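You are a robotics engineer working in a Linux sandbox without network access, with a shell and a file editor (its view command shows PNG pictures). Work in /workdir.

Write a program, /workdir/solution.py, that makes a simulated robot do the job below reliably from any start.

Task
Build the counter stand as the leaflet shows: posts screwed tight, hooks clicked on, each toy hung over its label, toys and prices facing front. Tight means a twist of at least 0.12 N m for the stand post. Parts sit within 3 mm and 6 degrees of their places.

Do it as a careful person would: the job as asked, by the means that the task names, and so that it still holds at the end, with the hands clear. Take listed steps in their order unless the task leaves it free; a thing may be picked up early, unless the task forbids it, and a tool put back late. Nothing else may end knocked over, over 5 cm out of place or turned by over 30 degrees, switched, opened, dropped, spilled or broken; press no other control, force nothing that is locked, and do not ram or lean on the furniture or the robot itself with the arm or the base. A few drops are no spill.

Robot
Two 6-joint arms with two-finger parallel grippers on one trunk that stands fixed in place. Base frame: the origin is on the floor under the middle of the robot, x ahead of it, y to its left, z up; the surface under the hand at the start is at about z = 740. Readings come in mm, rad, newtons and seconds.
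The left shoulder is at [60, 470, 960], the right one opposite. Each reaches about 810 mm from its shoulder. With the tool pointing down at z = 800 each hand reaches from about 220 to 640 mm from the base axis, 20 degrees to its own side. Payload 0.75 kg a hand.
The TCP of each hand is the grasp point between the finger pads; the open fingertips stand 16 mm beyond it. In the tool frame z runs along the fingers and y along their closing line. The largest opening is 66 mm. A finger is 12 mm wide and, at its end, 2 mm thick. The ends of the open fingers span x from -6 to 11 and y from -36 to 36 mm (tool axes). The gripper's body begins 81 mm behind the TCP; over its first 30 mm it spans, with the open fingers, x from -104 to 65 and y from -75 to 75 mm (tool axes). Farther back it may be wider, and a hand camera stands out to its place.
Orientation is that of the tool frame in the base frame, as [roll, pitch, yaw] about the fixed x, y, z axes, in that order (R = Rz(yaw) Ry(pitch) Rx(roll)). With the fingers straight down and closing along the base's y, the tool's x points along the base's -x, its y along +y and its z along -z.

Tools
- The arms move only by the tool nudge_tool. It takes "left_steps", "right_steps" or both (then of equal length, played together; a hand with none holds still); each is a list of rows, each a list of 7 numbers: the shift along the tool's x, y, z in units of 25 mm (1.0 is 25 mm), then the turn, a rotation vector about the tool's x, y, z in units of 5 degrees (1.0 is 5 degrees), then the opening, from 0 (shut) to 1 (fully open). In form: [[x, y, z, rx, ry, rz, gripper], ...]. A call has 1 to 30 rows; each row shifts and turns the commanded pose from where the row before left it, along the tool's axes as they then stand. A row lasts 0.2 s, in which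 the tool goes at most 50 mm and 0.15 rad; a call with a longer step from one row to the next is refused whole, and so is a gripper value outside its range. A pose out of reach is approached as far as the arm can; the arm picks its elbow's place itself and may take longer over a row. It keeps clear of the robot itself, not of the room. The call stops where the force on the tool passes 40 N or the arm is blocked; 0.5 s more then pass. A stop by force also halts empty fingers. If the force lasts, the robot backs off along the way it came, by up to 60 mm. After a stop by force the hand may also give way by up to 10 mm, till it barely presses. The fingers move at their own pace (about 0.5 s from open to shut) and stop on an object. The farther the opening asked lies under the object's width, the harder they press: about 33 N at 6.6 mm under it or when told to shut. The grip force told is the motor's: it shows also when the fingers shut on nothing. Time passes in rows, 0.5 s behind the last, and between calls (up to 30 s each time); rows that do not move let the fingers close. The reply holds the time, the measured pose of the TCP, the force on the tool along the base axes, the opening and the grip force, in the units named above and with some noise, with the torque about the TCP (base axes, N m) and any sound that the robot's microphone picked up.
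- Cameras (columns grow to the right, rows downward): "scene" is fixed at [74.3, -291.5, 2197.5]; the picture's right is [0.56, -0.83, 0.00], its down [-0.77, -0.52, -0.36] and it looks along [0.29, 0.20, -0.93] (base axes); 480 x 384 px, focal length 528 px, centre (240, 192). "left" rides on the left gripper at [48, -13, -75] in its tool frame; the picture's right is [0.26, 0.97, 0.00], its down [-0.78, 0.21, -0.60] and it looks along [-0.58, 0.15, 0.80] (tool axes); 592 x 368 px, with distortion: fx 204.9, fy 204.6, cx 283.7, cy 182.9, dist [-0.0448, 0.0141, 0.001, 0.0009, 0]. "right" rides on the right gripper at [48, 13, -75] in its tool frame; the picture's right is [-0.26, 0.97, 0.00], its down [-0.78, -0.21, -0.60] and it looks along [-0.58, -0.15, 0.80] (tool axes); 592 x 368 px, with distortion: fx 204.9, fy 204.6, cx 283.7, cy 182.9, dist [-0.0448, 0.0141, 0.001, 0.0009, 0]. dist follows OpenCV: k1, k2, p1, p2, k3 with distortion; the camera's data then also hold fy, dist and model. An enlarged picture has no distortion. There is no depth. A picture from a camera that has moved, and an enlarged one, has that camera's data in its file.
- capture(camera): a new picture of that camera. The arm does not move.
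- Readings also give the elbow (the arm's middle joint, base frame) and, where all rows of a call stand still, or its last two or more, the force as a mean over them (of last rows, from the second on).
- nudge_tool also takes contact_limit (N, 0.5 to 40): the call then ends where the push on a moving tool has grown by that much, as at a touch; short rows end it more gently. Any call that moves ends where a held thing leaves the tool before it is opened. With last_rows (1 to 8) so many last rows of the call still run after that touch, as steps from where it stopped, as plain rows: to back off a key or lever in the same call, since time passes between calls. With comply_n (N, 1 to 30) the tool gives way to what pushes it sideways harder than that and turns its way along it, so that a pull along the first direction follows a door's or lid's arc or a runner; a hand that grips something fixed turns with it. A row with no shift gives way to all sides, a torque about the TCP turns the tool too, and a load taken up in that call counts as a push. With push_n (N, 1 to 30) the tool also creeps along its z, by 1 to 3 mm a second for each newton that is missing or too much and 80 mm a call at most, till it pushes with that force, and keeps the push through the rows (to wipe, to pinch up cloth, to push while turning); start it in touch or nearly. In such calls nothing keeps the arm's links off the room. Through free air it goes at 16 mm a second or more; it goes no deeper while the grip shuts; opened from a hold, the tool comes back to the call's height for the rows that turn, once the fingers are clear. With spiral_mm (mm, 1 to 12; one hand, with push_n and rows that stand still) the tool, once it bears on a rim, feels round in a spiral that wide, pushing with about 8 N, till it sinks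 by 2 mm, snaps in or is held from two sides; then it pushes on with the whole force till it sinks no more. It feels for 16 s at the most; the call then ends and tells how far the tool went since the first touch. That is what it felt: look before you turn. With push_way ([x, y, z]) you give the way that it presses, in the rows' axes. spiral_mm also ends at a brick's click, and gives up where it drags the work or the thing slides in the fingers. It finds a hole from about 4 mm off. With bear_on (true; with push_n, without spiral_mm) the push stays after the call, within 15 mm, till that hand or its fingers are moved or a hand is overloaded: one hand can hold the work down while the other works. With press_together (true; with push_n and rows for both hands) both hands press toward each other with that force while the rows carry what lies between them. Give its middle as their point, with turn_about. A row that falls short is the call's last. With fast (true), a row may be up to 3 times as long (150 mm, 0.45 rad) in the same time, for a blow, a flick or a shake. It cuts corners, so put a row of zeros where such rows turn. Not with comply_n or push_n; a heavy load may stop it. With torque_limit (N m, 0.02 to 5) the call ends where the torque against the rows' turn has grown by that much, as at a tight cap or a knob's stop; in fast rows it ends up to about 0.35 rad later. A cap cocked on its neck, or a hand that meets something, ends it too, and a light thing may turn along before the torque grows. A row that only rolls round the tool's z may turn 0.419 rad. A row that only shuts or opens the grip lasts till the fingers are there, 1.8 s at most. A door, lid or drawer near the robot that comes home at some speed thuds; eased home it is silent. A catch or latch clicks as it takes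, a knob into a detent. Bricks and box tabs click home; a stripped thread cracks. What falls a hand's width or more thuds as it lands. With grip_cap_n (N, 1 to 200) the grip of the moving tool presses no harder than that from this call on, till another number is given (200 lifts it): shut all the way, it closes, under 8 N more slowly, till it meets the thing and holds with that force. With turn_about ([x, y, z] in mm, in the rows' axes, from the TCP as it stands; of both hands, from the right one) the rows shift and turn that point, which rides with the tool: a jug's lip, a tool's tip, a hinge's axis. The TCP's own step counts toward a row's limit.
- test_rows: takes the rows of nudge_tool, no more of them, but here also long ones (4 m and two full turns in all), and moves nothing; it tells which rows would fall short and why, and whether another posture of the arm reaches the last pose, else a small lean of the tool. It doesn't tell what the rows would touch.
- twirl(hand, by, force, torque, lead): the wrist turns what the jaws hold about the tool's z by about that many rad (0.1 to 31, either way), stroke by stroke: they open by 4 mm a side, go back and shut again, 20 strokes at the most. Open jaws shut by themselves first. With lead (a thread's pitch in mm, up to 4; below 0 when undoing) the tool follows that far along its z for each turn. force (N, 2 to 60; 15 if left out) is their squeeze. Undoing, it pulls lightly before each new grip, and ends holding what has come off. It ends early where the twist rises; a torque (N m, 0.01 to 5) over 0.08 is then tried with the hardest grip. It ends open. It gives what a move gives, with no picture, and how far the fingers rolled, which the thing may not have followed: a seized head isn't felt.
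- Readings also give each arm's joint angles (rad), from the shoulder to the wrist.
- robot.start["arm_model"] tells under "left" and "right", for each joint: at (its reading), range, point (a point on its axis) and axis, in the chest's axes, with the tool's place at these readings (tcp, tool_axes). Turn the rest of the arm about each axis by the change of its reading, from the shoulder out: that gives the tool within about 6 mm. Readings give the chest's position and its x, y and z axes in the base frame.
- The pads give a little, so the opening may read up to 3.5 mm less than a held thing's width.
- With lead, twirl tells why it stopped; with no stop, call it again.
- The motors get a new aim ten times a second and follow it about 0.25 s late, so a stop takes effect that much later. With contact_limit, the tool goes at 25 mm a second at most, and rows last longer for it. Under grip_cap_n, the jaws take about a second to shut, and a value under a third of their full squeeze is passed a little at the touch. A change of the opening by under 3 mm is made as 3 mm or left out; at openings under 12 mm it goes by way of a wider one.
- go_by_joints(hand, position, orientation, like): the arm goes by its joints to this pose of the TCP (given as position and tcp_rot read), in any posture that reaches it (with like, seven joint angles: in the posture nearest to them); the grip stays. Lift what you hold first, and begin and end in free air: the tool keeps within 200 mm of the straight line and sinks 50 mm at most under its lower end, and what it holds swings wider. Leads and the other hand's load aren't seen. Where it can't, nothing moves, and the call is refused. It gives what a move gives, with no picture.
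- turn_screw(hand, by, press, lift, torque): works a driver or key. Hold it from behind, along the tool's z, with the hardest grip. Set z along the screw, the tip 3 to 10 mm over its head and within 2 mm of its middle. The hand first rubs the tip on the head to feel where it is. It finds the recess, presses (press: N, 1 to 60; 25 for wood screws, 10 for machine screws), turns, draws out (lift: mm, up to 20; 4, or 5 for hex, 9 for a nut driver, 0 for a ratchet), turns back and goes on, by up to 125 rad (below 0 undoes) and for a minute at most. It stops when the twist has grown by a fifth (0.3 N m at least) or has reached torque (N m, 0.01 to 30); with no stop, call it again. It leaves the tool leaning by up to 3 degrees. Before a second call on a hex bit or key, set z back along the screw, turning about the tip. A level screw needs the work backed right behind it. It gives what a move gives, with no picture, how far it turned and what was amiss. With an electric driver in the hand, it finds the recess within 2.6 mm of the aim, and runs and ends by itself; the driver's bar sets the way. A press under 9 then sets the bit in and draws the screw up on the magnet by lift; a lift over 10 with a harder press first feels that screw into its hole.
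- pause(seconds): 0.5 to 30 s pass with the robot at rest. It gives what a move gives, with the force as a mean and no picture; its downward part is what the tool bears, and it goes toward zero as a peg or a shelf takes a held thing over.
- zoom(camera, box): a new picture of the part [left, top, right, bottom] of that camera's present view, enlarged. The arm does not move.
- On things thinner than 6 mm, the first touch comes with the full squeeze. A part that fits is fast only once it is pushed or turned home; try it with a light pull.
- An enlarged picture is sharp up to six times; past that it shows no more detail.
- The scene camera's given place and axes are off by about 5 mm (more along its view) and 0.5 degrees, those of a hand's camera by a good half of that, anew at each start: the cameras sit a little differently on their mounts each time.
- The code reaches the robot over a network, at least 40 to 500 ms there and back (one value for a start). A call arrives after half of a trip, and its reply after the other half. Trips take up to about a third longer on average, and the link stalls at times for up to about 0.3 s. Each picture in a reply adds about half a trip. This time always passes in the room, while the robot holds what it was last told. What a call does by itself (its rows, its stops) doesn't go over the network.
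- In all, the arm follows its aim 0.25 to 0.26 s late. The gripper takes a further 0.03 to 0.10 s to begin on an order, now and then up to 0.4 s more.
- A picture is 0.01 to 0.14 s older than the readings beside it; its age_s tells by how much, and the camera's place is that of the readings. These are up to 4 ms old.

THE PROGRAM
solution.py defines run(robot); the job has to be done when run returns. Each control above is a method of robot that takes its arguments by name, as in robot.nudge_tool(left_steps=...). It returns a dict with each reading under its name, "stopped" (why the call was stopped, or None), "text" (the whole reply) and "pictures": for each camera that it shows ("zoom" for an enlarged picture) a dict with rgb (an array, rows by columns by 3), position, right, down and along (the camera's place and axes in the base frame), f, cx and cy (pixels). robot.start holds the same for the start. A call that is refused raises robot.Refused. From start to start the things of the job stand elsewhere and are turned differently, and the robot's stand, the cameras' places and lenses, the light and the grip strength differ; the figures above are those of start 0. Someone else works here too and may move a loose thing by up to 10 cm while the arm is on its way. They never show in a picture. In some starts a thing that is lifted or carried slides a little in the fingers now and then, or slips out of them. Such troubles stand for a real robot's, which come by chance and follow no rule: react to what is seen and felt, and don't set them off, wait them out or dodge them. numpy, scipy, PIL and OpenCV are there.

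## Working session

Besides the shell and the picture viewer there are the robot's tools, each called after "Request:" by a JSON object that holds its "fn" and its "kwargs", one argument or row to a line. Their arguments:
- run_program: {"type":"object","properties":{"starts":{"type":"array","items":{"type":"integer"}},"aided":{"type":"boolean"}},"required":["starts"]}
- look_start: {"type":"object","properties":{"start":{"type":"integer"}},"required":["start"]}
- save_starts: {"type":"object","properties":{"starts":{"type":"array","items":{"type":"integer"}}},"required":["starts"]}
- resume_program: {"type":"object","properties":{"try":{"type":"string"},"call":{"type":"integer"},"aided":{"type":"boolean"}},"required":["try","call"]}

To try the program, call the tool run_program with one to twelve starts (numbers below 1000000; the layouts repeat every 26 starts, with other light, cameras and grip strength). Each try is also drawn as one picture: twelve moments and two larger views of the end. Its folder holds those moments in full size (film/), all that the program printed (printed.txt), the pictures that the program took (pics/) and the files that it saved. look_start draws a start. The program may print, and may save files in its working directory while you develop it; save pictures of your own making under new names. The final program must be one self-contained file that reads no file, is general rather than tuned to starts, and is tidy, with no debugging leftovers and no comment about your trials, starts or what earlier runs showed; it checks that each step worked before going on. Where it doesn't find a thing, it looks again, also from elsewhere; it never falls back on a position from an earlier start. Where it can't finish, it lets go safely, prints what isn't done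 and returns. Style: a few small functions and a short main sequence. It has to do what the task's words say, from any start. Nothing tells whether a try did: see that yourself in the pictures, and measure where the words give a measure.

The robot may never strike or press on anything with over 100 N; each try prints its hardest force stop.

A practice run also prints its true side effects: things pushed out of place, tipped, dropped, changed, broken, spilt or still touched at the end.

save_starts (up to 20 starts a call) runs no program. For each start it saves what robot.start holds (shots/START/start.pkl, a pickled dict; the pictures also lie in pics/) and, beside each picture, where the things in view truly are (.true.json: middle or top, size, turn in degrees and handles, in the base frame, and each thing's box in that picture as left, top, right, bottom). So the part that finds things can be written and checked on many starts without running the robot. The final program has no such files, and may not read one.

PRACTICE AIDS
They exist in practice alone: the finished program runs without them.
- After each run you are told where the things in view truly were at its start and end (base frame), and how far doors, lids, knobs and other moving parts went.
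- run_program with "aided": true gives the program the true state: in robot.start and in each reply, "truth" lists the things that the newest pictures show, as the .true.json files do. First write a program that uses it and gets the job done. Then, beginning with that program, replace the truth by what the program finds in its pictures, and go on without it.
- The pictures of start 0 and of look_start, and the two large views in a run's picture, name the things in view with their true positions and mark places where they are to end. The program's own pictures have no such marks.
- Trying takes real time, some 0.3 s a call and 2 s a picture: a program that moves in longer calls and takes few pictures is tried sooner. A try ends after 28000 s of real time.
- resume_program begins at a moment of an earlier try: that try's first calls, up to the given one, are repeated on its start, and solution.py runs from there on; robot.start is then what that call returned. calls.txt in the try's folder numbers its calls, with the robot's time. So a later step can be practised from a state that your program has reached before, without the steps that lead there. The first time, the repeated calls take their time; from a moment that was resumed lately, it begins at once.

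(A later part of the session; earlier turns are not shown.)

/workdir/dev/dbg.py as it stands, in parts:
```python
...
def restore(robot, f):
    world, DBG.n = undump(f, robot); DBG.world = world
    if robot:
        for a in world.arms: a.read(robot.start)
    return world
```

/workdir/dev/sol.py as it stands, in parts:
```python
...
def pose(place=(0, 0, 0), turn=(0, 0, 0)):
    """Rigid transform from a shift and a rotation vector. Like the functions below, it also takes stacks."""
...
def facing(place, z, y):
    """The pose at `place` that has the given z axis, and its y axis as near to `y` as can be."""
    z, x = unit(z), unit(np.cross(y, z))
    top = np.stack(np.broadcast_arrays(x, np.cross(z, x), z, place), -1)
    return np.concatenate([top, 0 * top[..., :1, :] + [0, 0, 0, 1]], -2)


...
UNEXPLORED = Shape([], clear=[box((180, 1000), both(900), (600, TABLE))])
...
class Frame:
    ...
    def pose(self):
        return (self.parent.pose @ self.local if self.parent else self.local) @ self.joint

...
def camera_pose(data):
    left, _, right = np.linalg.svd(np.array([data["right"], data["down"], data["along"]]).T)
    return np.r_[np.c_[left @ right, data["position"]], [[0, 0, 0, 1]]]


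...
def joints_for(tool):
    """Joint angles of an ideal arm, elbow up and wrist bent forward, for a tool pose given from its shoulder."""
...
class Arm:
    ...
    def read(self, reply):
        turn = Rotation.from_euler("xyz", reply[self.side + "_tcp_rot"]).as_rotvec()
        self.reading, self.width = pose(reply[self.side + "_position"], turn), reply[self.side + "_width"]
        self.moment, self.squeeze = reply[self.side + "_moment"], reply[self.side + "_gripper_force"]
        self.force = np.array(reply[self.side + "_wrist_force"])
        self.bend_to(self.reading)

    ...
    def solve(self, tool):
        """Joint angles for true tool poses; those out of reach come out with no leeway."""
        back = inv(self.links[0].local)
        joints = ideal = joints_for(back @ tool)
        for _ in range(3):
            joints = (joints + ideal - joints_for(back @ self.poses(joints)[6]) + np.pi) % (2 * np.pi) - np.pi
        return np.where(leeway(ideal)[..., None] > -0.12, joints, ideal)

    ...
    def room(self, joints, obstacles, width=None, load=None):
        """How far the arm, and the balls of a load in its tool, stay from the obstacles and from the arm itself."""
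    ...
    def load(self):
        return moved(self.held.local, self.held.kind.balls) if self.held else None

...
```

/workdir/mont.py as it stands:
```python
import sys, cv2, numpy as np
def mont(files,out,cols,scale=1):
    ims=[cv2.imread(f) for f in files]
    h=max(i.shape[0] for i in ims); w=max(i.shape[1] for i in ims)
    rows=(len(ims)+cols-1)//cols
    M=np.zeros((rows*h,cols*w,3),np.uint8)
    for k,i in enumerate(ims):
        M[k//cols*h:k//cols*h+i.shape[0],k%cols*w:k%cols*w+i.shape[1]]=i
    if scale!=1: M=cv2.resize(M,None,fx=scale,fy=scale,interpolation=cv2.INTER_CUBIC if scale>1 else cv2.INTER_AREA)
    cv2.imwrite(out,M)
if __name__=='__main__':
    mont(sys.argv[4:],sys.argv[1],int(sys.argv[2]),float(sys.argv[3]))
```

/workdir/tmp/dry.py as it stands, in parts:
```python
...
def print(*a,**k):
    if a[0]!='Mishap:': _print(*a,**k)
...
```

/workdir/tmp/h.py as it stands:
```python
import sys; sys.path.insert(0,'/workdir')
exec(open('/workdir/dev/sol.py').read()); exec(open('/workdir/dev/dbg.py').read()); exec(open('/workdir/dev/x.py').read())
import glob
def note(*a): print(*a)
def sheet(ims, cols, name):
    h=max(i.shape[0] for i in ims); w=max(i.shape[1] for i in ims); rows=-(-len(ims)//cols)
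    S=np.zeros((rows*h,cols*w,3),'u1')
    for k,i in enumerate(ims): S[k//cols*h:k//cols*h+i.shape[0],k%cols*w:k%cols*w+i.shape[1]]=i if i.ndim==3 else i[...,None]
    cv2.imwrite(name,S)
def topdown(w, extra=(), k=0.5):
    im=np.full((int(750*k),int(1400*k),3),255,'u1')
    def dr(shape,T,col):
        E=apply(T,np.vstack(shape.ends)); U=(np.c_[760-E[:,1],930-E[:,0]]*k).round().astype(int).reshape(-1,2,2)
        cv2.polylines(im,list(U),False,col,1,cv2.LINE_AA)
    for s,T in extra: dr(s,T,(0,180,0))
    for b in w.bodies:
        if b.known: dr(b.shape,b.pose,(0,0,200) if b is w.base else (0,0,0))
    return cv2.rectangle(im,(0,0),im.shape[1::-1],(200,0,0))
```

View /workdir/runs/040_start48/film.png

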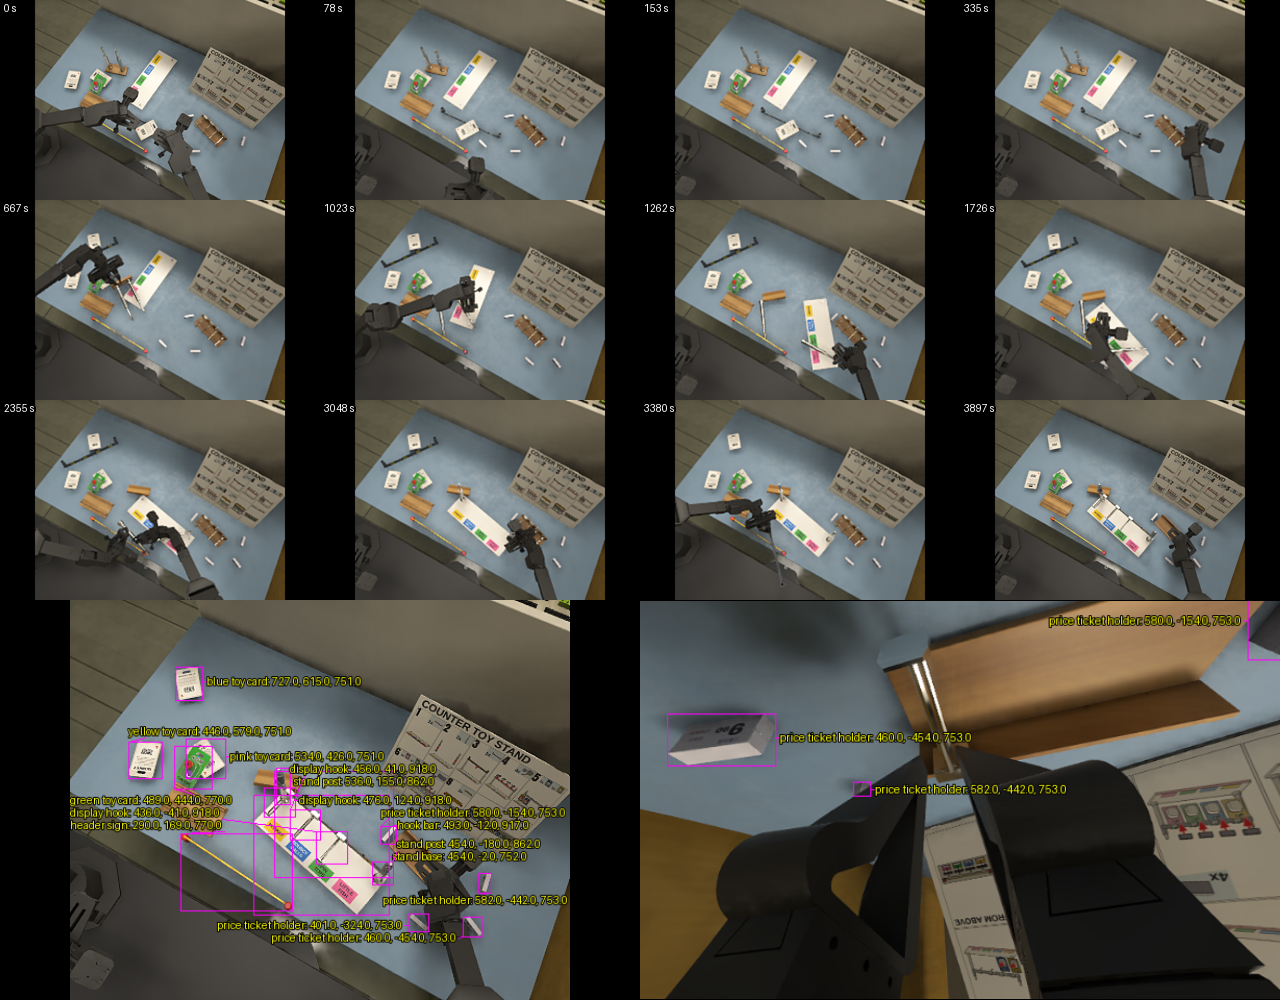

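```bash
cd /workdir && ./lg 040_start48 . 190 190 284 | grep -v CAND; ls runs/040_start48/fits | awk -F_ '$1>=200 && $1<=285' | grep jpg | tr '\n' ' '; ls runs/040_start48/pics | head -3; ls runs/040_start48/
```

```text
190 fit l_price_holder ok 0.90 sur 10.9 inno [-0.2 1.1 -0.8 5.5 -0.3 -0.6] at [349.9 436.7 745.7]
190 CONFIRM price holder True [349.94 436.66 745.66]
190 CHECKPOINT seen
190 BODY blue toy card [393.0, 43.0, 752.0] toy card [-2 0 2.] tilt 89 0 dyaw 1
190 BODY display hook [535.0, -283.0, 782.0] hook [-2 -1 -2.] tilt 3 0 dyaw 0
190 BODY display hook [551.0, -239.0, 782.0] hook [-1 -2 -3.] tilt 3 0 dyaw 0
190 BODY display hook [567.0, -196.0, 782.0] hook [-2 -1 -2.] tilt 3 0 dyaw 0
190 BODY green toy card [486.0, 432.0, 770.0] toy card [-1 2 -0.] tilt 70 0 dyaw 0
190 BODY header sign [298.0, 166.0, 770.0] header [-1 1 1.] tilt 0 0 dyaw -180
190 BODY hook bar [436.0, 46.0, 765.0] bar [-1 1 2.] tilt 0 0 dyaw 0
190 BADBODY pink toy card [535.0, 439.0, 751.0] toy card [-1 1 21.] tilt 90 0 dyaw 180
190 BODY price ticket holder [367.0, -66.0, 753.0] price holder [-1 -1 0.] tilt 0 1 dyaw 1
190 BODY price ticket holder [413.0, -236.0, 753.0] price holder [-1 -1 -1.] tilt 0 1 dyaw 1
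190 BADBODY price ticket holder [570.0, -125.0, 753.0] hook [-5 -72 27.] tilt 0 3 dyaw 122
190 BODY price ticket holder [582.0, -443.0, 753.0] price holder [-2 0 -2.] tilt 0 1 dyaw 1
190 BODY stand base [676.0, 176.0, 752.0] base [0 0 0.] tilt 0 0 dyaw 0
190 BODY stand post [623.0, 428.0, 864.0] post [-1 1 1.] tilt 0 0 dyaw -180
190 BODY stand post [642.0, 354.0, 864.0] post [0 2 0.] tilt 0 0 dyaw 180
190 BODY yellow toy card [446.0, 579.0, 751.0] toy card [-1 1 1.] tilt 90 0 dyaw 0
190 MISSING []
190 ASIDE bar [434.43 49.22 766.98]
190 PICK bar 0 0 0 7 2.9 63 [-48.2 -11.75 18.79] [0.34 0 -0.94]
192 move l 3 5.5s tcp [418 111.6 799.3] miss [-2.1 -0.3 -3.7] dq [-2 9 -3.7 -1.2 7.1 6.8] F [0.1 0.3 0.3] w 16.9
193 move l 2 1.8s tcp [420.2 111.8 799.5] miss [0.1 -0.3 -3.5] dq [-0.2 9.6 -4.8 -0.5 0.1 1.3] F [1.4 -0.1 -1.6] w 16.9
194 fit l_bar ok 0.62 sur 0.7 inno [0.3 0.5 -0.5 -0.5 0 0.1] at [434.9 49.1 766.9]
195 move l 4 2.6s tcp [422.3 102.8 779] miss [1.2 0.3 1.4] dq [1.7 -2.9 0.2 0.4 -1.3 3] F [-0.2 0.8 -0.1] w 16.9
196 move l 2 1.8s tcp [421.5 103.6 776.8] miss [0.5 1 -0.7] dq [1.5 1.3 -0.2 3 0.5 -2.1] F [-0.3 0.3 -0.2] w 16.9
197 fit l_bar ok 0.68 sur 0.2 inno [-0.1 0 0.4 0.1 0.1 0] at [434.9 49 767.1]
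198 move l 3 2.5s tcp [422 96.7 762.2] miss [0.7 0.4 1.3] dq [1.7 -2.3 -0.4 -0.1 2.2 4.2] F [-2.7 1.8 0.9] w 16.9
199 GRIP bar 3.5 3.6 33.2
199 PULL [2.86 -3.77 -13.86 -5.45 7.63 55.78 77.91 83.26 inf inf inf inf inf inf inf 1.03]
200 move l 9 3.6s tcp [473 151.4 768.9] miss [-2 1.7 -3.4] dq [-0.4 5.7 -0.2 8.4 6.6 -3] F [-0.2 0.4 0] w 3.6
201 move l 6 2.4s tcp [469.1 154.2 798.8] miss [-3.9 2.8 -10.1] dq [-0.1 17 3.8 3.9 3 2.6] F [-0.2 -0.5 -4.3] w 3.6
201 DOWN bar 93 -13.2 45 [698 540 741.] [0 0 1.]
203 move l 6 15.1s tcp [646.6 558.2 805.5] miss [-4.8 0.6 -4.5] dq [2.7 -2.2 18.4 -0.4 -2.3 12.1] F [-2.8 -0.5 -3.3] w 3.6
204 move l 6 3.2s tcp [651.2 559.1 761] miss [-0.2 1.4 1] dq [1.9 -5.1 7.4 0.2 -7.1 0.1] F [2.7 1.1 -2.4] w 3.6
206 move l 6 2.4s tcp [638.4 565.7 803.7] miss [-0.3 -1.2 0] dq [-2.7 -3.8 7.4 1.5 -6.5 -2] F [2.3 1.2 -0.7] w 17.6
207 fit s_bar ok 0.69 sur 0.5 inno [0.2 -1.9 3.1 -0.9 0.1 0.1] at [696.1 539.1 769.6]
208 fit s_bar ok 0.74 sur 0.2 inno [0 -0.4 0.7 -0.3 -0.1 -0.1] at [696 538.9 770]
208 ASIDE toy card [390.63 45.1 754.33]
208 PICK toy card 1 4 0 14 3.5 64 [-31.61 0 54.28] [0.87 0 -0.5]
210 move l 3 12.1s tcp [38.5 247.4 1121.9] miss [-1.5 -2.6 1.9] dq [-5.4 5.4 -10.6 -0.4 -1.9 -0.7] F [0.3 0.3 -0.5] w 17.6
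212 move r 2 6.5s tcp [413.9 -46.1 794.9] miss [-1.9 0.4 -0.5] dq [4.3 -2.5 4.2 -1 -5.8 3.5] F [0.4 -0.4 -1.3] w 24.2
213 fit r_toy_card FAIL 0.06 sur 0.7 inno [0.9 0.4 2 0 0 -0.1] at [390.6 45.1 754.3]
214 fit s_toy_card FAIL 0.04 sur 0.1 inno [-0.7 0.1 0.2 0 0 0] at [390.6 45.1 754.3]
215 fit l_toy_card FAIL
216 fit r_toy_card FAIL 0.05 sur 0.5 inno [-0.3 -0.5 1.8 0 -0.1 0] at [390.6 45.1 754.3]
216 MISHAP the toy card is not where it was [17.6, 24.2]
217 move r 2 7.6s tcp [40.4 -249.5 1119.8] miss [0.4 0.5 -0.2] dq [-2.4 -1.6 1.8 0.6 -5 1.9] F [0.2 0.7 1.8] w 24.2
218 fit s_base ok 0.86 sur 0.1 inno [-0.1 -0.1 -0.4 0.1 0.1 0] at [675.3 178.2 752.5]
218 ASIDE toy card [390.6 45.14 754.32]
234 move l 2 18.1s tcp [409.4 315.9 911.6] miss [-0.7 -2.1 2.6] dq [-1.3 -8.9 3.4 -9 -3.4 -7] F [-4.1 1.7 -0.3] w 17.6
236 fit l_toy_card FAIL 0.19 sur 2.7 inno [-0.3 -3.2 -1.9 -1.1 10.4 -5] at [321.1 317.5 795.1]
236 CONFIRM toy card False [321.15 317.46 795.13]
237 move l 3 5.3s tcp [662.8 566 946.6] miss [-2.2 0.8 2.6] dq [1 -19.9 29.1 3.1 -13.5 -1.9] F [2.6 0.9 0.9] w 65.9
238 PRINT toy card 1 [0.57 0.73 0.56 0.52] [0.01 0.73 0.01 0.12]
238 fit l_toy_card ok 0.92 sur 0.3 inno [2 -4.9 -1.9 -0.6 0 -0.8] at [676.3 498.5 752.9]
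239 move l 2 6.2s tcp [611.6 360.1 1066.3] miss [0.8 -1.5 -6.5] dq [-3 17.1 -9.2 2.2 10.5 -6.1] F [6.2 -2.6 1.2] w 65.9
240 PRINT toy card 0 [0.56 0.75 0.57 0.54] [0.75 0.03 0.14 0.04]
240 fit l_toy_card ok 0.97 sur 0.7 inno [0.6 -0.6 0.2 0 -0.1 -0.2] at [676.4 498.8 752.6]
240 CONFIRM toy card True [676.42 498.8 752.55]
240 PICK toy card 0 5 0 116 4.5 4 [40.84 0 -51.22] [-0.87 0 0.5]
243 move l 4 11.1s tcp [589.8 532.9 801.4] miss [0.6 0.6 1.3] dq [2.1 -1.3 1.9 -14 1.4 23.1] F [-0.7 0.1 -0.5] w 27.0
244 PRINT toy card 0 [0.52 0.78 0.63 0.62] [0.78 0 0.09 0]
244 fit l_toy_card ok 0.72 sur 0.5 inno [0.8 -0.3 -0.6 -0.2 0 -0.2] at [675.7 499.1 752.4]
245 move l 4 2.7s tcp [604.6 522.4 781.7] miss [0.9 0.8 1] dq [0.6 -1.2 -0.3 -5.1 -2.6 9.4] F [-0.1 1 -1.3] w 27.0
246 PRINT toy card 0 [0.51 0.81 0.79 0.74] [0.81 0 0.11 0]
246 fit l_toy_card ok 0.73 sur 0.3 inno [0.3 -0.1 0.1 0 0 -0.1] at [675.7 499.3 752.4]
247 move l 3 2.5s tcp [614.7 513 769.6] miss [0.6 -1.3 1.6] dq [-2.6 -3.7 4.1 -12.8 -2.4 10.7] F [-0.6 0.3 0.7] w 27.0
248 move l 2 1.7s tcp [614.2 513.9 767.9] miss [0.1 -0.4 -0.1] dq [0.3 0.7 2.6 -13.8 0.8 15.6] F [-2.3 -1 0.6] w 27.0
249 move l 5 2.4s tcp [636.9 497.8 794.5] miss [0.7 0.4 -1.3] dq [-1.2 4 -6.4 13.3 -2.4 -12.4] F [1.6 0.3 0] w 27.0
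250 GRIP toy card 1.6 2.7 32.9
250 PULL [30 27.01 31.86 30.79 26.66 30.65 18.55 25.46 60.51 81.66 81.06 inf inf inf inf inf]
251 move l 9 3.6s tcp [586.6 544.1 811.6] miss [0.2 -3.2 1.6] dq [-3.3 -2.1 0.5 -3.2 7.9 13.5] F [1 -0.5 -0.6] w 0.1
252 move l 6 2.4s tcp [586.2 543.5 852.6] miss [-0.4 -0.7 1] dq [-1.3 -4.4 4.8 -3 -2.6 9.9] F [-0.2 -0.5 0] w 0.0
252 DOWN toy card 69 -7.1 39 [751 617 770.] [0.31 0.92 -0.22]
253 move l 2 3.8s tcp [688.7 620.4 845.6] miss [-1.9 0.8 1.9] dq [4 -5.9 6.6 1.1 7.2 5.8] F [1.1 1.4 0.7] w 0.0
254 move l 7 3.4s tcp [689.3 620 794.7] miss [-1.2 0.4 1] dq [1.5 -5.5 9.1 -4.8 0.7 12.1] F [1.1 0 -0.9] w 0.0
256 move l 6 2.4s tcp [651.3 639 811.2] miss [-1.2 0.7 -1.2] dq [2.4 1.3 3.6 -3.8 2.6 9.1] F [0.7 1.4 -1] w 14.0
257 fit s_toy_card FAIL 0.65 sur 33.5 inno [11.7 -17.6 -17.5 -1.8 7.8 -0.1] at [746.8 618.6 761.6]
258 fit l_toy_card FAIL 0.44 sur 7.2 inno [1.9 1 2.2 -5.1 0 10.3] at [746.8 618.6 761.6]
259 fit r_toy_card FAIL
261 move l 2 10.0s tcp [41.6 245.4 1120.4] miss [1.6 -4.6 0.4] dq [-1.7 14 -12 12.4 -2.9 -13.1] F [0.6 1 -0.8] w 14.0
278 move l 3 23.7s tcp [669.7 688.1 909.6] miss [-3 0 0.8] dq [1.9 -12.9 20.2 1.3 -1.6 5] F [-4.3 -2.5 -1.5] w 14.0
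280 PRINT toy card 1 [0.54 0.74 0.55 0.52] [0.02 0.74 0.02 0.15]
280 fit l_toy_card ok 0.96 sur 0.1 inno [1.1 -0.2 -0.7 -0.3 0 -0.6] at [726.2 617.8 752]
281 move l 3 5.2s tcp [699.6 583.9 920.5] miss [-0.1 1.1 3.2] dq [-1.3 -8.4 9.2 11.9 -6.2 -14.5] F [6 0.7 0.6] w 65.8
282 PRINT toy card 0 [0.57 0.76 0.58 0.53] [0.76 0 0.2 0]
282 fit l_toy_card ok 0.99 sur 0.5 inno [0.2 -0.2 0 -0.2 -0.1 -0.2] at [726.1 617.8 751.9]
282 CONFIRM toy card True [726.06 617.83 751.89]
282 ASIDE price holder [365.03 -64.85 753.8]
282 PICK price holder 1 0 0 61 1.1 362 [1.97 0 25.98] [0.17 0 -0.98]
284 move l 3 10.8s tcp [39.1 243.9 1122.6] miss [-1 -6 2.7] dq [-4.6 16.3 -21.5 3 -2.6 -3.8] F [1 1.7 -2.1] w 65.8
0207_s_bar.jpg 0208_s_bar.jpg 0213_r_toy_card.jpg 0214_s_toy_card.jpg 0215_l_toy_card.jpg 0216_r_toy_card.jpg 0218_s_base.jpg 0236_l_toy_card.jpg 0238_l_toy_card.jpg 0240_l_toy_card.jpg 0244_l_toy_card.jpg 0246_l_toy_card.jpg 0257_s_toy_card.jpg 0258_l_toy_card.jpg 0259_r_toy_card.jpg 0280_l_toy_card.jpg 0282_l_toy_card.jpg 000_left.json
000_left.png
000_right.json
calls.txt
film
film.png
fits
log.txt
pics
plan1076.jpg
plan1076.pkl
plan1369.jpg
plan1369.pkl
plan1614.jpg
plan1614.pkl
plan173.jpg
plan173.pkl
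plan181.jpg
plan181.pkl
plan186.jpg
plan186.pkl
plan21.jpg
plan21.pkl
plan233.jpg
plan233.pkl
plan276.jpg
plan276.pkl
plan355.jpg
plan355.pkl
plan407.jpg
plan407.pkl
plan460.jpg
plan460.pkl
plan500.jpg
plan500.pkl
plan59.jpg
plan59.pkl
plan643.jpg
plan643.pkl
plan687.jpg
plan687.pkl
plan797.jpg
plan797.pkl
plan836.jpg
plan836.pkl
plan873.jpg
plan873.pkl
plan910.jpg
plan910.pkl
plan959.jpg
plan959.pkl
printed.txt
solution.py
state_1051.pkl
state_1061.pkl
state_1124.pkl
state_1132.pkl
state_1344.pkl
state_1354.pkl
state_1432.pkl
state_1588.pkl
state_1599.pkl
state_1698.pkl
state_1775.pkl
state_1790.pkl
state_1852.pkl
state_1897.pkl
state_seen.pkl
```

```bash
cd /workdir/runs/040_start48 && python ../../mont.py ../../tmp/m.png 2 0.5 plan59.jpg plan233.jpg plan276.jpg plan355.jpg; python ../../mont.py ../../tmp/m2.png 3 0.8 fits/0194*.jpg fits/0197*.jpg fits/0207*.jpg fits/0238*.jpg fits/0244*.jpg fits/0190*.jpg
```

```text
(no output)
```

View /workdir/tmp/m.png

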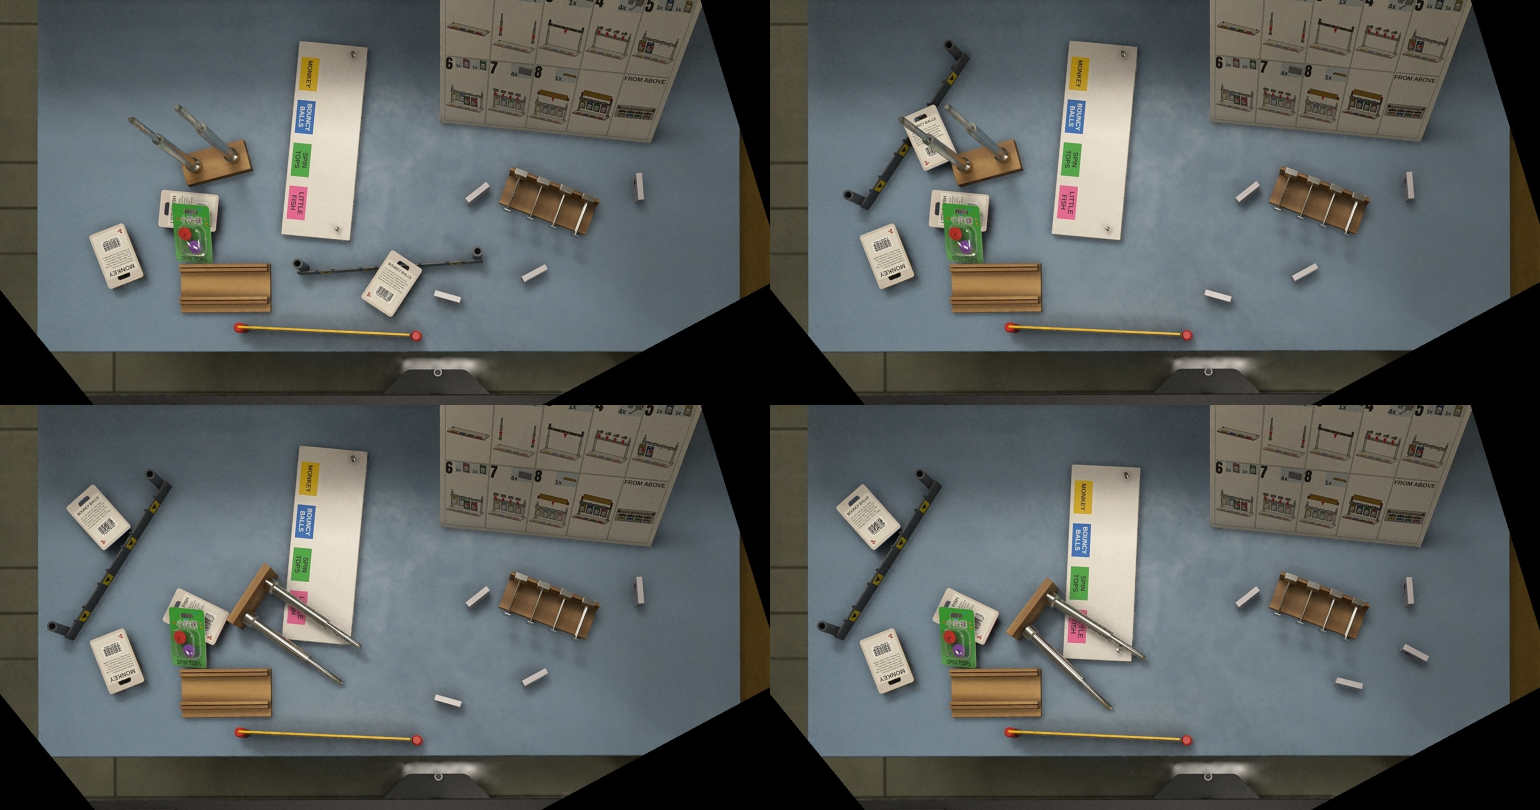

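View /workdir/tmp/m2.png

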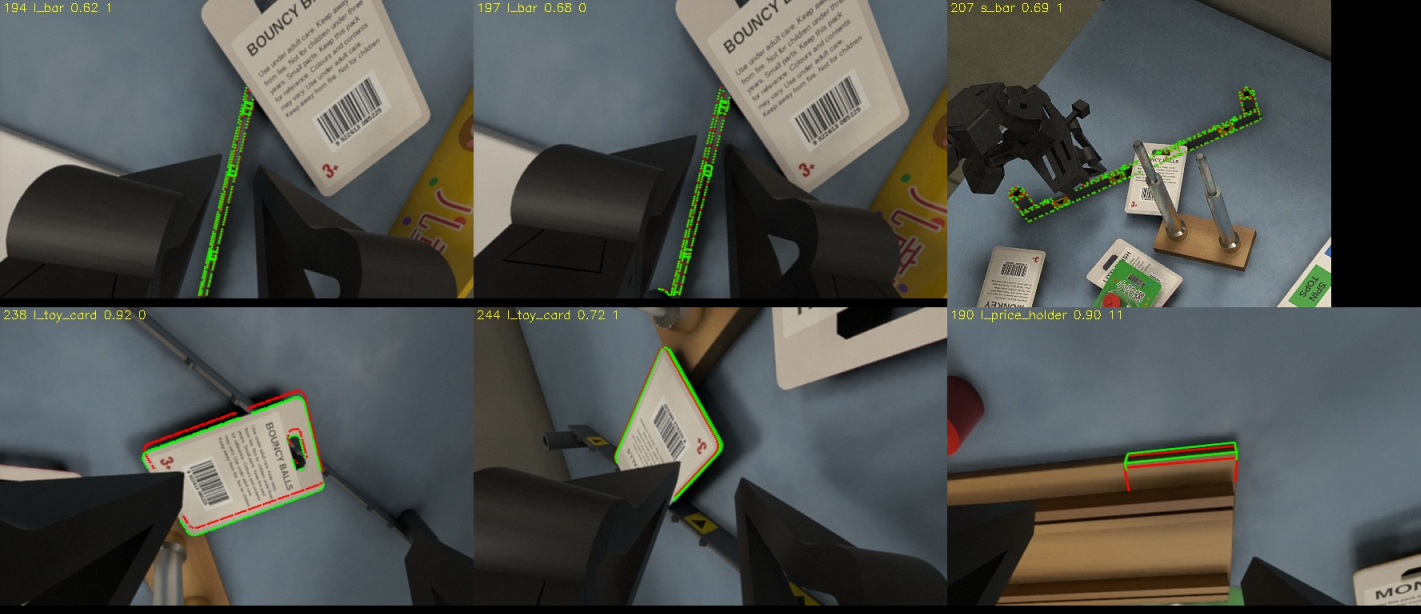

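```bash
cd /workdir && ./lg 040_start48 'price|toy' 170 0 191 | cut -c1-150; cat src/45*; cat > tmp/t16.py <<'E'
exec(open('/workdir/tmp/h.py').read())
import json,glob
w=restore(None,'/workdir/runs/040_start48/state_seen.pkl'); a=w.arms[0]
fs=sorted(glob.glob('/workdir/runs/040_start48/pics/25[6-9]*.json')); print(fs)
for f in fs:
    d=json.load(open(f)); 
    if abs(d['position'][1]-640)<120:
        q=joints_for(inv(a.shoulder)@camera_pose(d)@inv(a.camera.told))
g=a.solve(facing((40,250,1120),-Z,X)); J=np.linspace(q,g,25)
print(a.room(J,[(p.shape,p.pose) for p in w.parts[:2]],14).round()); print(a.room(J,[(UNEXPLORED,pose(110*Z))],14).round())
E
python tmp/t16.py
```

```text
94 CAND toy card 0.95 [0.94 0.94 0.88 0.79] [443 583 755.]
96 PRINT toy card 0 [0.77 0.5 0.59 0.43] [0.77 0.02 0.24 0.02]
96 fit l_toy_card ok 0.93 sur 0.6 inno [2.7 -2.7 -0.5 -0.4 0.1 0.6] at [444.6 581 752.1]
98 PRINT toy card 0 [0.78 0.5 0.58 0.42] [0.78 0.02 0.22 0.02]
98 fit l_toy_card ok 0.98 sur 0.2 inno [-0.2 -0.3 0.2 0.2 0 0.1] at [444.5 581.1 751.9]
98 CONFIRM toy card True [444.51 581.08 751.92]
98 CAND toy card 0.8 [0.73 0.76 0.74 0.73] [392 46 753.]
100 PRINT toy card 1 [0.56 0.72 0.55 0.51] [0.02 0.72 0.03 0.14]
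100 fit l_toy_card ok 0.99 sur 0.0 inno [-0.7 1.9 0.4 0.4 -0.1 -0.6] at [390.2 43.8 754]
102 PRINT toy card 0 [0.57 0.74 0.57 0.53] [0.74 0.01 0.14 0.02]
102 fit l_toy_card ok 0.99 sur 0.1 inno [0 0 -0.2 0 -0.1 0.1] at [390.1 43.8 754.1]
102 CONFIRM toy card True [390.13 43.8 754.12]
102 CAND toy card 0.69 [0.73] [321 318 795.]
104 fit l_toy_card ok 0.67 sur 25.5 inno [21.5 -5 32.7 -29.4 -6.8 -3.2] at [321.2 297.2 826.5]
106 fit l_toy_card FAIL 0.04 sur 0.0 inno [0.2 0 0.1 0 0.1 0] at [321.2 297.2 826.5]
108 fit l_toy_card FAIL 0.36 sur 0.8 inno [0.8 0 1.8 0 0.1 0] at [321.2 297.2 826.5]
108 CONFIRM toy card False [321.24 297.18 826.49]
108 CAND toy card 0.58 [0.55 0.53 0.57 0.54 0.41] [532 441 754.]
110 PRINT toy card 1 [0.03 0.02 0.3 0.02] [0.12 0.3 -0.22 0.29]
110 fit l_toy_card ok 0.83 sur 0.1 inno [-1.5 -1.8 0.2 0.7 0 -0.1] at [533.7 441.6 772.6]
112 fit l_toy_card ok 0.87 sur 0.8 inno [0.1 -0.5 1.1 0.1 0 0] at [533.9 442 772.9]
112 CONFIRM toy card True [533.92 442.01 772.86]
112 CAND toy card 0.56 [0.33 0.26] [345 -65 792.]
112 CAND toy card 0.54 [0.68 0.51 0.35 0.36] [524 -288 798.]
115 fit r_toy_card ok 0.74 sur 3.4 inno [1.3 -5.6 7.7 9.7 -0.4 4] at [539.8 -302.1 755]
117 fit r_toy_card FAIL 0.38 sur 2.5 inno [-0.8 -4.1 0.5 1.4 -0.5 2] at [539.8 -302.1 755]
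119 fit r_toy_card ok 0.52 sur 2.6 inno [-0.1 -3.8 -2.6 2.6 -0.8 1.3] at [541.9 -300 751.6]
119 CONFIRM toy card False [541.85 -300.04 751.56]
119 CAND price holder 0.92 [0.89 0.89] [412 -235 753.]
121 PRINT price holder 1 [0.35] [-0.04 0.35 0.21 0.35]
121 fit r_price_holder ok 0.92 sur 12.9 inno [-3 0.3 -0.5 -6.1 -0.1 0.4] at [410.7 -233 752.9]
124 PRINT price holder 0 [0.89] [0.89 -0.19 -0.1 0.35]
124 fit r_price_holder ok 0.99 sur 1.1 inno [0.8 1.7 -0.7 -0.1 -0.4 0.2] at [409.9 -232.9 752.7]
124 CONFIRM price holder True [409.88 -232.88 752.73]
124 CAND price holder 0.88 [0.82 0.82] [366 -65 753.]
126 PRINT price holder 1 [0.87] [-0.17 0.87 0.35 -0.09]
126 fit r_price_holder ok 0.92 sur 14.2 inno [-2.3 -3.1 1.3 -6 -1.9 0.4] at [364 -62.9 753.3]
128 PRINT price holder 0 [0.35] [0.35 0.04 0.35 0.28]
128 fit r_price_holder ok 0.97 sur 3.4 inno [-1.5 -1.7 0.9 0.9 0.3 0.4] at [364.6 -63.1 753.4]
128 CONFIRM price holder True [364.59 -63.09 753.43]
128 CAND price holder 0.87 [0.83 0.82] [568 -124 753.]
131 PRINT price holder 0 [0.35] [0.35 0.05 0.35 0.19]
131 fit r_price_holder ok 0.90 sur 0.5 inno [0.9 -1.6 -0.6 0.8 0.2 0.3] at [568.8 -122.8 752.8]
134 fit r_price_holder ok 0.93 sur 4.4 inno [0.2 1.5 -1.6 -0.8 -0.3 0.1] at [568 -123.1 752.4]
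134 CONFIRM price holder False [568.05 -123.14 752.43]
134 CAND price holder 0.84 [0.74 0.74] [580 -443 753.]
136 fit r_price_holder ok 0.95 sur 12.5 inno [-0.3 3.5 -4 4 -0.1 0.9] at [579.5 -440.7 751.9]
138 PRINT price holder 1 [0.88] [-0.18 0.88 0.35 -0.1]
138 fit r_price_holder ok 0.90 sur 2.9 inno [-0.7 0.9 -1.8 0.1 -0.1 -0.2] at [579 -440.6 751.4]
138 CONFIRM price holder True [578.99 -440.61 751.37]
138 CAND price holder 0.62 [0.3 0.3 0.49 0.49] [514 -334 753.]
138 CAND price holder 0.58 [0.45 0.45 0.36 0.31 0.39] [462 440 745.]
138 CAND price holder 0.57 [0.36 0.36 0.43 0.42] [470 413 753.]
138 CAND price holder 0.57 [0.32 0.32 0.31 0.31] [341 316 753.]
154 CAND toy card 0.69 [0.73] [321 318 795.]
157 fit l_toy_card FAIL 0.42 sur 11.7 inno [2.9 -11.4 7.1 -22.6 -4.1 -4.2] at [320.6 317.7 795.1]
157 CONFIRM toy card False [320.63 317.65 795.12]
157 CAND toy card 0.54 [0.49 0.49 0.5 0.42 0.42] [486 442 756.]
159 PRINT toy card 0 [0.08 0.02 0.56 0.01] [0.56 -0.59 0.26 -0.55]
159 fit l_toy_card ok 0.96 sur 5.7 inno [4.8 -9.6 2.2 12.3 6.4 -2.5] at [485.1 435.3 769.5]
161 PRINT toy card 0 [0.09 0.03 0.61 0.02] [0.61 -0.48 0.28 -0.48]
161 fit l_toy_card ok 0.91 sur 1.7 inno [-0.8 -0.6 0 1.1 -0.5 0.5] at [484.8 435.7 770.1]
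161 CONFIRM toy card True [484.76 435.7 770.07]
161 CAND price holder 0.87 [0.83 0.82] [568 -124 753.]
164 PRINT price holder 0 [0.35] [0.35 0.01 0.35 0.33]
164 fit r_price_holder ok 0.94 sur 0.2 inno [0.7 -0.4 -0.1 0.7 0.2 0.4] at [568 -123.5 753]
166 fit r_price_holder ok 0.98 sur 3.3 inno [0.1 0 -0.7 -1 -0.1 0.1] at [568 -123.3 752.8]
166 CONFIRM price holder False [567.98 -123.33 752.84]
166 CAND price holder 0.57 [0.26 0.32 0.31 0.31] [355 313 753.]
166 CAND price holder 0.41 [0.25 0.26 0.31 0.31] [421 323 753.]
166 CAND price holder 0.36 [0.27 0.27 0.23 0.23] [363 300 746.]
166 CAND price holder 0.35 [0.31 0.3] [412 -235 753.]
166 CAND price holder 0.34 [0.28 0.27] [285 57 753.]
173 CAND price holder 0.56 [0.42 0.42] [335 329 753.]
173 CAND price holder 0.56 [0.42 0.42] [335 329 753.]
175 fit l_price_holder FAIL 0.09 sur 0.1 inno [0 0.8 -0.1 -0.1 0.2 2.9] at [335.4 329.1 753]
175 CONFIRM price holder False [335.43 329.08 753]
175 CAND price holder 0.51 [0.25 0.33 0.25 0.33] [345 312 753.]
175 CAND price holder 0.38 [0.29 0.3] [426 314 753.]
175 CAND price holder 0.37 [0.27 0.27 0.26 0.26] [394 301 746.]
175 CAND price holder 0.36 [0.26 0.26 0.22] [362 300 746.]
181 CAND price holder 0.36 [0.28 0.29 0.15 0.16] [289 45 753.]
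186 CAND price holder 0.5 [0.41 0.27 0.37 0.37] [336 437 753.]
188 fit l_price_holder ok 0.87 sur 0.1 inno [0.2 0.1 1.3 0 0.5 -0.1] at [350.6 436.5 746]
190 fit l_price_holder ok 0.90 sur 10.9 inno [-0.2 1.1 -0.8 5.5 -0.3 -0.6] at [349.9 436.7 745.7]
190 CONFIRM price holder True [349.94 436.66 745.66]
190 BODY blue toy card [393.0, 43.0, 752.0] toy card [-2 0 2.] tilt 89 0 dyaw 1
190 BODY green toy card [486.0, 432.0, 770.0] toy card [-1 2 -0.] tilt 70 0 dyaw 0
190 BADBODY pink toy card [535.0, 439.0, 751.0] toy card [-1 1 21.] tilt 90 0 dyaw 180
190 BODY price ticket holder [367.0, -66.0, 753.0] price holder [-1 -1 0.] tilt 0 1 dyaw 1
190 BODY price ticket holder [413.0, -236.0, 753.0] price holder [-1 -1 -1.] tilt 0 1 dyaw 1
190 BADBODY price ticket holder [570.0, -125.0, 753.0] hook [-5 -72 27.] tilt 0 3 dyaw 122
190 BODY price ticket holder [582.0, -443.0, 753.0] price holder [-2 0 -2.] tilt 0 1 dyaw 1
190 BODY yellow toy card [446.0, 579.0, 751.0] toy card [-1 1 1.] tilt 90 0 dyaw 0
# ------------------------------------------------------------------------------------------- reading what is printed

TOYS = [("MONKEY", 25, 27), ("BOUNCY BALLS", 27.5, 107), ("SPIN TOPS", 26.5, 58), ("LITTLE FISH", 26.5, 170)]


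def ink_of(shape, *lines):
    """The ink on a shape's broad face, at 2 pixels a mm. Each line is (words, left, right, top, bottom)."""
    face = np.zeros((2 * (shape.high - shape.low))[::-2].round().astype(int), "f4")
    for words, *bounds in lines:
        ink = cv2.putText(np.zeros((90, 700), "u1"), words, (10, 65), cv2.FONT_HERSHEY_SIMPLEX, 2, 255, 7)
        x, y, width, height = cv2.boundingRect(ink)
        left, right, top, bottom = np.rint(np.multiply(bounds, [2, 2, -2, -2]) + 2 * shape.high[[0, 0, 2, 2]]).astype(int)
        face[top:bottom, left:right] = cv2.resize(ink[y:y + height, x:x + width], (right - left, bottom - top),
                                                  interpolation=cv2.INTER_AREA)
    return cv2.GaussianBlur(face, (0, 0), 1.2)


def face_in(picture, shape, placed, screens):
    """A straight view of the broad face that a shape turns to the camera, and a mask of what shows of it."""
    xs, zs = (np.arange(shape.high[k] - 0.25, shape.low[k], -0.5) for k in (0, 2))
    side = np.sign(inv(placed)[1, 3])
    points = apply(placed, box(zs, [side * shape.high[1]], side * xs)[:, ::-1])
    shows = (picture.holds(points) & ~hidden(points, np.zeros(3), screens, 2)).reshape(len(zs), -1)
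    pixels = picture.project(points).astype("f4").reshape(len(zs), -1, 2)
    return cv2.remap(picture.rgb, pixels, None, cv2.INTER_CUBIC), np.pad(shows[6:-6, 6:-6], 6)


def agreement(rgb, shows, ink):
    """How well (-1 to 1) the fine dark strokes on a face agree with the ink that is expected there."""
    grey = rgb[..., 1].astype("f4") + 5
    dark = cv2.GaussianBlur(1 - grey / cv2.morphologyEx(grey, cv2.MORPH_CLOSE, np.ones((11, 11))), (0, 0), 1)
    return unit(dark[shows] - dark[shows].mean()) @ unit(ink[shows] - ink[shows].mean()) if shows.sum() > 150 else 0


CARD_INKS = [ink_of(CARD, (title, -26.5, 26.5, 33.5, bottom), ("I" * 24, -15.5, 17, -16.5, -31), ("3+", -29, -20.5, -38.5, -47.5))
             for title, bottom, _ in TOYS]
FRONT_INK = cv2.blur(ink_of(CARD, ("###", -21, 21, 35, 21), ("I" * 20, -24, 24, -46, -53)), (9, 5))
PRICE_INK = ink_of(PRICE, ("9", -17.5, -8.5, 16.5, 6.5), ("90", -7, 2, 12.5, 7))


def read_card(rgb, shows, front):
    """How much a face looks like each toy's card: the front by its colour, the back by its title and bar code."""
    hue, saturation, _ = cv2.cvtColor(rgb, cv2.COLOR_RGB2HSV)[shows].T.astype(int)
    rows, coloured = np.arange(len(rgb))[:, None], saturation > 85
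    if front:
        shares = np.array([np.mean(coloured & (abs(hue - toy[2]) < 8)) for toy in TOYS])
        return np.sqrt(shares) * (0.4 + agreement(rgb, shows, FRONT_INK))
    title, bar_code = shows & (rows > 46) & (rows < 57), shows & (rows > 130)
    scores = np.array([agreement(rgb, title, ink) + agreement(rgb, bar_code, ink) for ink in CARD_INKS])
    return scores / 2 - coloured.mean()


def read_price(rgb, shows, front):
    """How much a face looks like a price holder's printed front, or like its blank back."""
    printed = agreement(rgb, shows, PRICE_INK)
    return np.array([printed if front else 0.7 - max(printed, 0.35)])
['/workdir/runs/040_start48/pics/256_zoom.json', '/workdir/runs/040_start48/pics/259_zoom.json']Traceback (most recent call last):
  File "/workdir/tmp/t16.py", line 9, in <module>
    g=a.solve(facing((40,250,1120),-Z,X)); J=np.linspace(q,g,25)
                                                         ^
NameError: name 'q' is not defined
```

```bash
cd /workdir && sed -i "s/^g=a.solve/q=a.solve(facing((651,639,811),unit((38,-19,-16.5)),(0,0,1)))\ng=a.solve/" tmp/t16.py && python tmp/t16.py; cd runs/040_start48; python ../../mont.py ../../tmp/m2.png 3 0.8 fits/0131*.jpg fits/0134*.jpg fits/0166*.jpg fits/0110*.jpg fits/0112*.jpg fits/0258*.jpg; cd ../..; cat src/40*
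```

```text
['/workdir/runs/040_start48/pics/256_zoom.json', '/workdir/runs/040_start48/pics/259_zoom.json']
[ 30.  30.  30.   8. -10. -13.   9.  23.  30.  30.  30.  30.  30.  30.  30.  30.  30.  30.  30.  30.  30.  30.  30.  30.  30.]
[-83. -61. -38. -14.  11.  30.  30.  30.  30.  30.  30.  30.  30.  30.  30.  30.  30.  30.  30.  30.  30.  30.  30.  30.  30.]
# ------------------------------------------------------------------------------------- fitting outlines to pictures

DIRECTIONS = 8
LIGHT = ((np.arange(256) / 255) ** 2.2).astype("f4")


def camera_pose(data):
    left, _, right = np.linalg.svd(np.array([data["right"], data["down"], data["along"]]).T)
    return np.r_[np.c_[left @ right, data["position"]], [[0, 0, 0, 1]]]


def edge_maps(rgb):
    """For each of some directions, how surely (0 to 255) an edge runs that way near each pixel."""
    tone = cv2.GaussianBlur(np.sqrt(rgb.astype("f4") + 10) * 20, (0, 0), 0.9)
    dx, dy = cv2.Sobel(tone, -1, 1, 0, scale=1 / 8), cv2.Sobel(tone, -1, 0, 1, scale=1 / 8)
    xx, xy, yy = (cv2.transform(product, np.ones((1, 3))) for product in (dx * dx, dx * dy, dy * dy))
    sure, maps = 255 * (xx + yy) / (xx + yy + 9), []
    for angle in np.arange(DIRECTIONS, dtype="f4") * np.pi / DIRECTIONS:
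        share = (xx * np.sin(angle) ** 2 - xy * np.sin(2 * angle) + yy * np.cos(angle) ** 2) / (xx + yy + 1e-3)
        response = (sure * np.square(np.square(share))).astype("u1")
        maps.append(cv2.GaussianBlur(cv2.dilate(response, np.ones((3, 3), "u1")), (0, 0), 1))
    return np.array(maps)


def windows_on(maps, reach):
    """For each pixel of the edge maps, and for some beyond their border, the square that reaches so far round it."""
    side = 2 * reach + 1
    return sliding_window_view(np.pad(maps, [(0, 0), (side, side), (side, side)], "edge"), (side, side), axis=(1, 2))


@dataclass
class Fit:
    """A pose in the camera, the share of the outline that shows there, and the pose's information matrix."""
    pose: np.ndarray
    share: float
    weight: np.ndarray
    surprise: float
    merit: float


class Picture:
    """An enlarged picture, which is free of distortion."""

    def __init__(self, data):
        self.rgb, self.focal, self.centre = data["rgb"], data["f"], np.array([data["cx"], data["cy"]]) - 0.5
        self.size = np.array(self.rgb.shape[1::-1])
        self.light, self.maps = cv2.GaussianBlur(LIGHT[self.rgb], (0, 0), 0.6), {}

    def project(self, points):
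        return points[..., :2] / points[..., 2:].clip(1) * self.focal + self.centre

    def holds(self, points):
        pixels = self.project(points)
        return (points[:, 2] > 35) & (pixels > 3).all(1) & (pixels < self.size - 4).all(1)

    def light_at(self, pixels):
        return cv2.remap(self.light, pixels.astype("f4"), None, cv2.INTER_CUBIC, borderMode=cv2.BORDER_REPLICATE)

    def flow(self, placed, points):
        """How the pixels of a body's points move with a twist of the body."""
        seen = apply(placed, points)
        shift = (placed[:2, :3] - (seen[:, :2] / seen[:, 2:])[..., None] * placed[2, :3]) / seen[:, 2:, None]
        return self.focal * np.concatenate([shift, np.cross(points[:, None], shift)], -1)

    def outline(self, shape, placed, screens, count):
        """At most `count` points of a shape's outline that lie in the picture and behind none of the screens."""
        points, ways = shape.outline(inv(placed)[:3, 3], 4 * count)
        kept = np.flatnonzero(self.holds(apply(placed, points)))
        kept = kept[::1 + len(kept) // (2 * count)]
        kept = kept[~hidden(apply(placed, points[kept]), np.zeros(3), screens)]
        kept = kept[np.linspace(0, len(kept) - 1, min(count, len(kept))).astype(int)]
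        return points[kept], ways[kept]

    def nearest_edges(self, pixels, normals, reach):
        """How far along each normal the likeliest edge lies, and how sure (0 to 1) it is."""
        offsets = np.arange(-reach - 1, reach + 1.1, 0.5)
        lanes = [self.light_at((pixels + side * normals[:, ::-1] * [1, -1])[:, None]
                               + normals[:, None] * offsets[:, None]) for side in (-1.5, 0, 1.5)]
        light = sum(lanes) / 3
        slope = norm(light[:, 2:] - light[:, :-2], axis=2)
        before, peak, after = slope[:, :-2], slope[:, 1:-1], slope[:, 2:]
        across = peak - norm(lanes[2] - lanes[0], axis=2)[:, 2:-2] / 3
        contrast = across.clip(0) * 116 / (light[:, 2:-2].mean(2).clip(0) + 0.003) ** 0.545
        sure = ((peak > before) & (peak >= after) & (contrast > 2.5)) * contrast / (contrast + 12)
        best = np.arange(len(pixels)), (sure * np.exp(-(offsets[2:-2] / reach) ** 2)).argmax(1)
        exact = offsets[2:-2] + ((before - after) / np.minimum(before + after - 2 * peak, -1e-6)).clip(-1, 1) / 4
        return exact[best], sure[best]

    def edges(self, scale):
        if scale not in self.maps:
            small = cv2.resize(self.rgb, None, fx=1 / scale, fy=1 / scale, interpolation=cv2.INTER_AREA)
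            self.maps[scale] = edge_maps(small)
        return self.maps[scale]

    def directions(self, placed, points, ways):
        x, y = (self.project(apply(placed, points + ways)) - self.project(apply(placed, points))).T
        return np.rint(np.arctan2(y, x) * DIRECTIONS / np.pi).astype(int) % DIRECTIONS

    def slide(self, windows, scale, placed, *probes):
        """The best (score, pose) that comes of sliding a body about; each probe is some of its points and their maps."""
        scores, reach, placed = 1.0, windows.shape[-1] // 2, placed.copy()
        for points, maps in probes:
            cells = ((self.project(apply(placed, points)) + 0.5) // scale).astype(int) + reach + 1
            columns, rows = cells.clip(0, np.subtract(windows.shape[2:0:-1], 1)).T
            scores *= windows[maps, rows, columns].sum(0, dtype="u2") / np.float32(255 * len(points) + 1)
        _, score, _, spot = cv2.minMaxLoc(scores)
        placed[:2, 3] += (np.array(spot) - reach) * scale * apply(placed, probes[0][0])[:, 2].mean() / self.focal
        return score, placed

    def search(self, shape, placed, cov, screens, count):
        """Tries poses round the given one, each at all shifts near by. Returns (score, pose) of the best few."""
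        points, ways = self.outline(shape, placed, screens, 100)
        if len(points) < 15:
            return []
        flow = self.flow(placed, points)
        warp = flow - flow.mean(0)
        wander = 2 * np.sqrt(np.linalg.eigvalsh(flow.mean(0) @ cov @ flow.mean(0).T)[-1]) + 3
        scale = int(np.clip(max(np.sqrt((warp @ cov * warp).sum() / len(warp)) / 3, wander / 16) + 0.5, 1, 6))
        windows = windows_on(self.edges(scale), min(int(wander / scale) + 1, 24))
        draws = RANDOM.multivariate_normal(np.zeros(6), cov, count, check_valid="ignore")
        tried = placed @ screw(draws * np.linspace(0, 2, count)[:, None] ** 0.5)
        results = [self.slide(windows, scale, trial, (points, self.directions(trial, points, ways))) for trial in tried]
        return self.distinct(results, points, 2 * scale)

    def distinct(self, results, points, apart):
        """The best three of some (score, pose) whose points lie so many pixels apart."""
        results = sorted(results, key=lambda result: -result[0])
        pixels, kept = [self.project(apply(placed, points)) for _, placed in results], []
        for k, (score, _) in enumerate(results):
            if len(kept) < 3 and score > 0.85 * results[0][0] and all(
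                    norm(pixels[k] - pixels[other], axis=1).mean() > apart for other in kept):
                kept.append(k)
        return [results[k] for k in kept]

    def refine(self, shape, placed, expected, cov, screens):
        """Pulls an outline that lies nearly right onto the picture's edges."""
        points, ways = self.outline(shape, placed, screens, 220)
        if len(points) < 25:
            return Fit(placed, 0, 0 * cov, 0, -1)
        stiffness, scale = inv(cov), self.focal / apply(placed, points)[:, 2].mean()
        blur = np.hypot(0.4, 0.15 * scale)
        for reach in (5, 4, 3, 2, 2):
            pixels = self.project(apply(placed, points))
            normals = unit(self.project(apply(placed, points + 0.1 * ways)) - pixels)[:, ::-1] * [1, -1]
            offsets, sure = self.nearest_edges(pixels, normals, reach)
            flow = np.einsum("ij,ijk->ik", normals, self.flow(placed, points))
            error, left = twist_of(inv(expected) @ placed), offsets
            for _ in range(4):
                trust = sure / (1 + (left / max(reach / 3, blur)) ** 2) * 30 / len(points) / blur ** 2
                weight = flow.T * trust @ flow
                step = np.linalg.solve(weight + stiffness, flow.T @ (trust * offsets) - stiffness @ error)
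                left = offsets - flow @ step
            placed = placed @ screw(step)
        error = twist_of(inv(expected) @ placed)
        share = np.mean(np.minimum(3 * sure, 1) / (1 + (left / (2 * blur)) ** 4))
        gaps, surprise = norm(np.diff(pixels, axis=0), axis=1), error @ stiffness @ error
        length = gaps.clip(0, 3 * np.median(gaps)).sum() / (6 * shape.radius * scale)
        return Fit(placed, share, weight, surprise, (share - 0.25) * length - 0.012 * surprise)

    def fit(self, shape, expected, cov, screens):
        """The likeliest pose of a shape, given where it is expected in the camera and how surely."""
        found, corners = [(0, expected)], box(*zip(shape.low, shape.high))
        flow = self.flow(expected, corners[apply(expected, corners)[:, 2] > 35])
        warp = flow - flow.sum(0) / max(len(flow), 1)
        rounds = 1 + np.digitize((warp @ cov * warp).sum() / 8, [4 ** 2, 14 ** 2, 50 ** 2])
        for k in range(rounds):
            found = self.distinct([result for _, placed in found for result in
                                   self.search(shape, placed, cov / 8 ** k, screens, 30 if k else 30 * rounds)],
                                  corners, 3)
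        fits = [self.refine(shape, placed, expected, cov, screens) for _, placed in found + [(0, expected)]]
        return max(fits, key=lambda fit: fit.merit)


def hidden(points, eye, screens, grown=0.8):
    """Which points lie behind one of the screens (shape, pose) for the eye."""
    result = np.zeros(len(points), bool)
    rays = unit(points - eye)
    for shape, placed in screens:
        middle = apply(placed, shape.middle) - eye
        near = ~result & (middle @ middle - (rays @ middle).clip(0) ** 2 < (shape.radius + grown) ** 2)
        if near.any():
            back = inv(placed)
            result[near] = shape.hides(apply(back, points[near]), apply(back, eye), grown)
    return result
```

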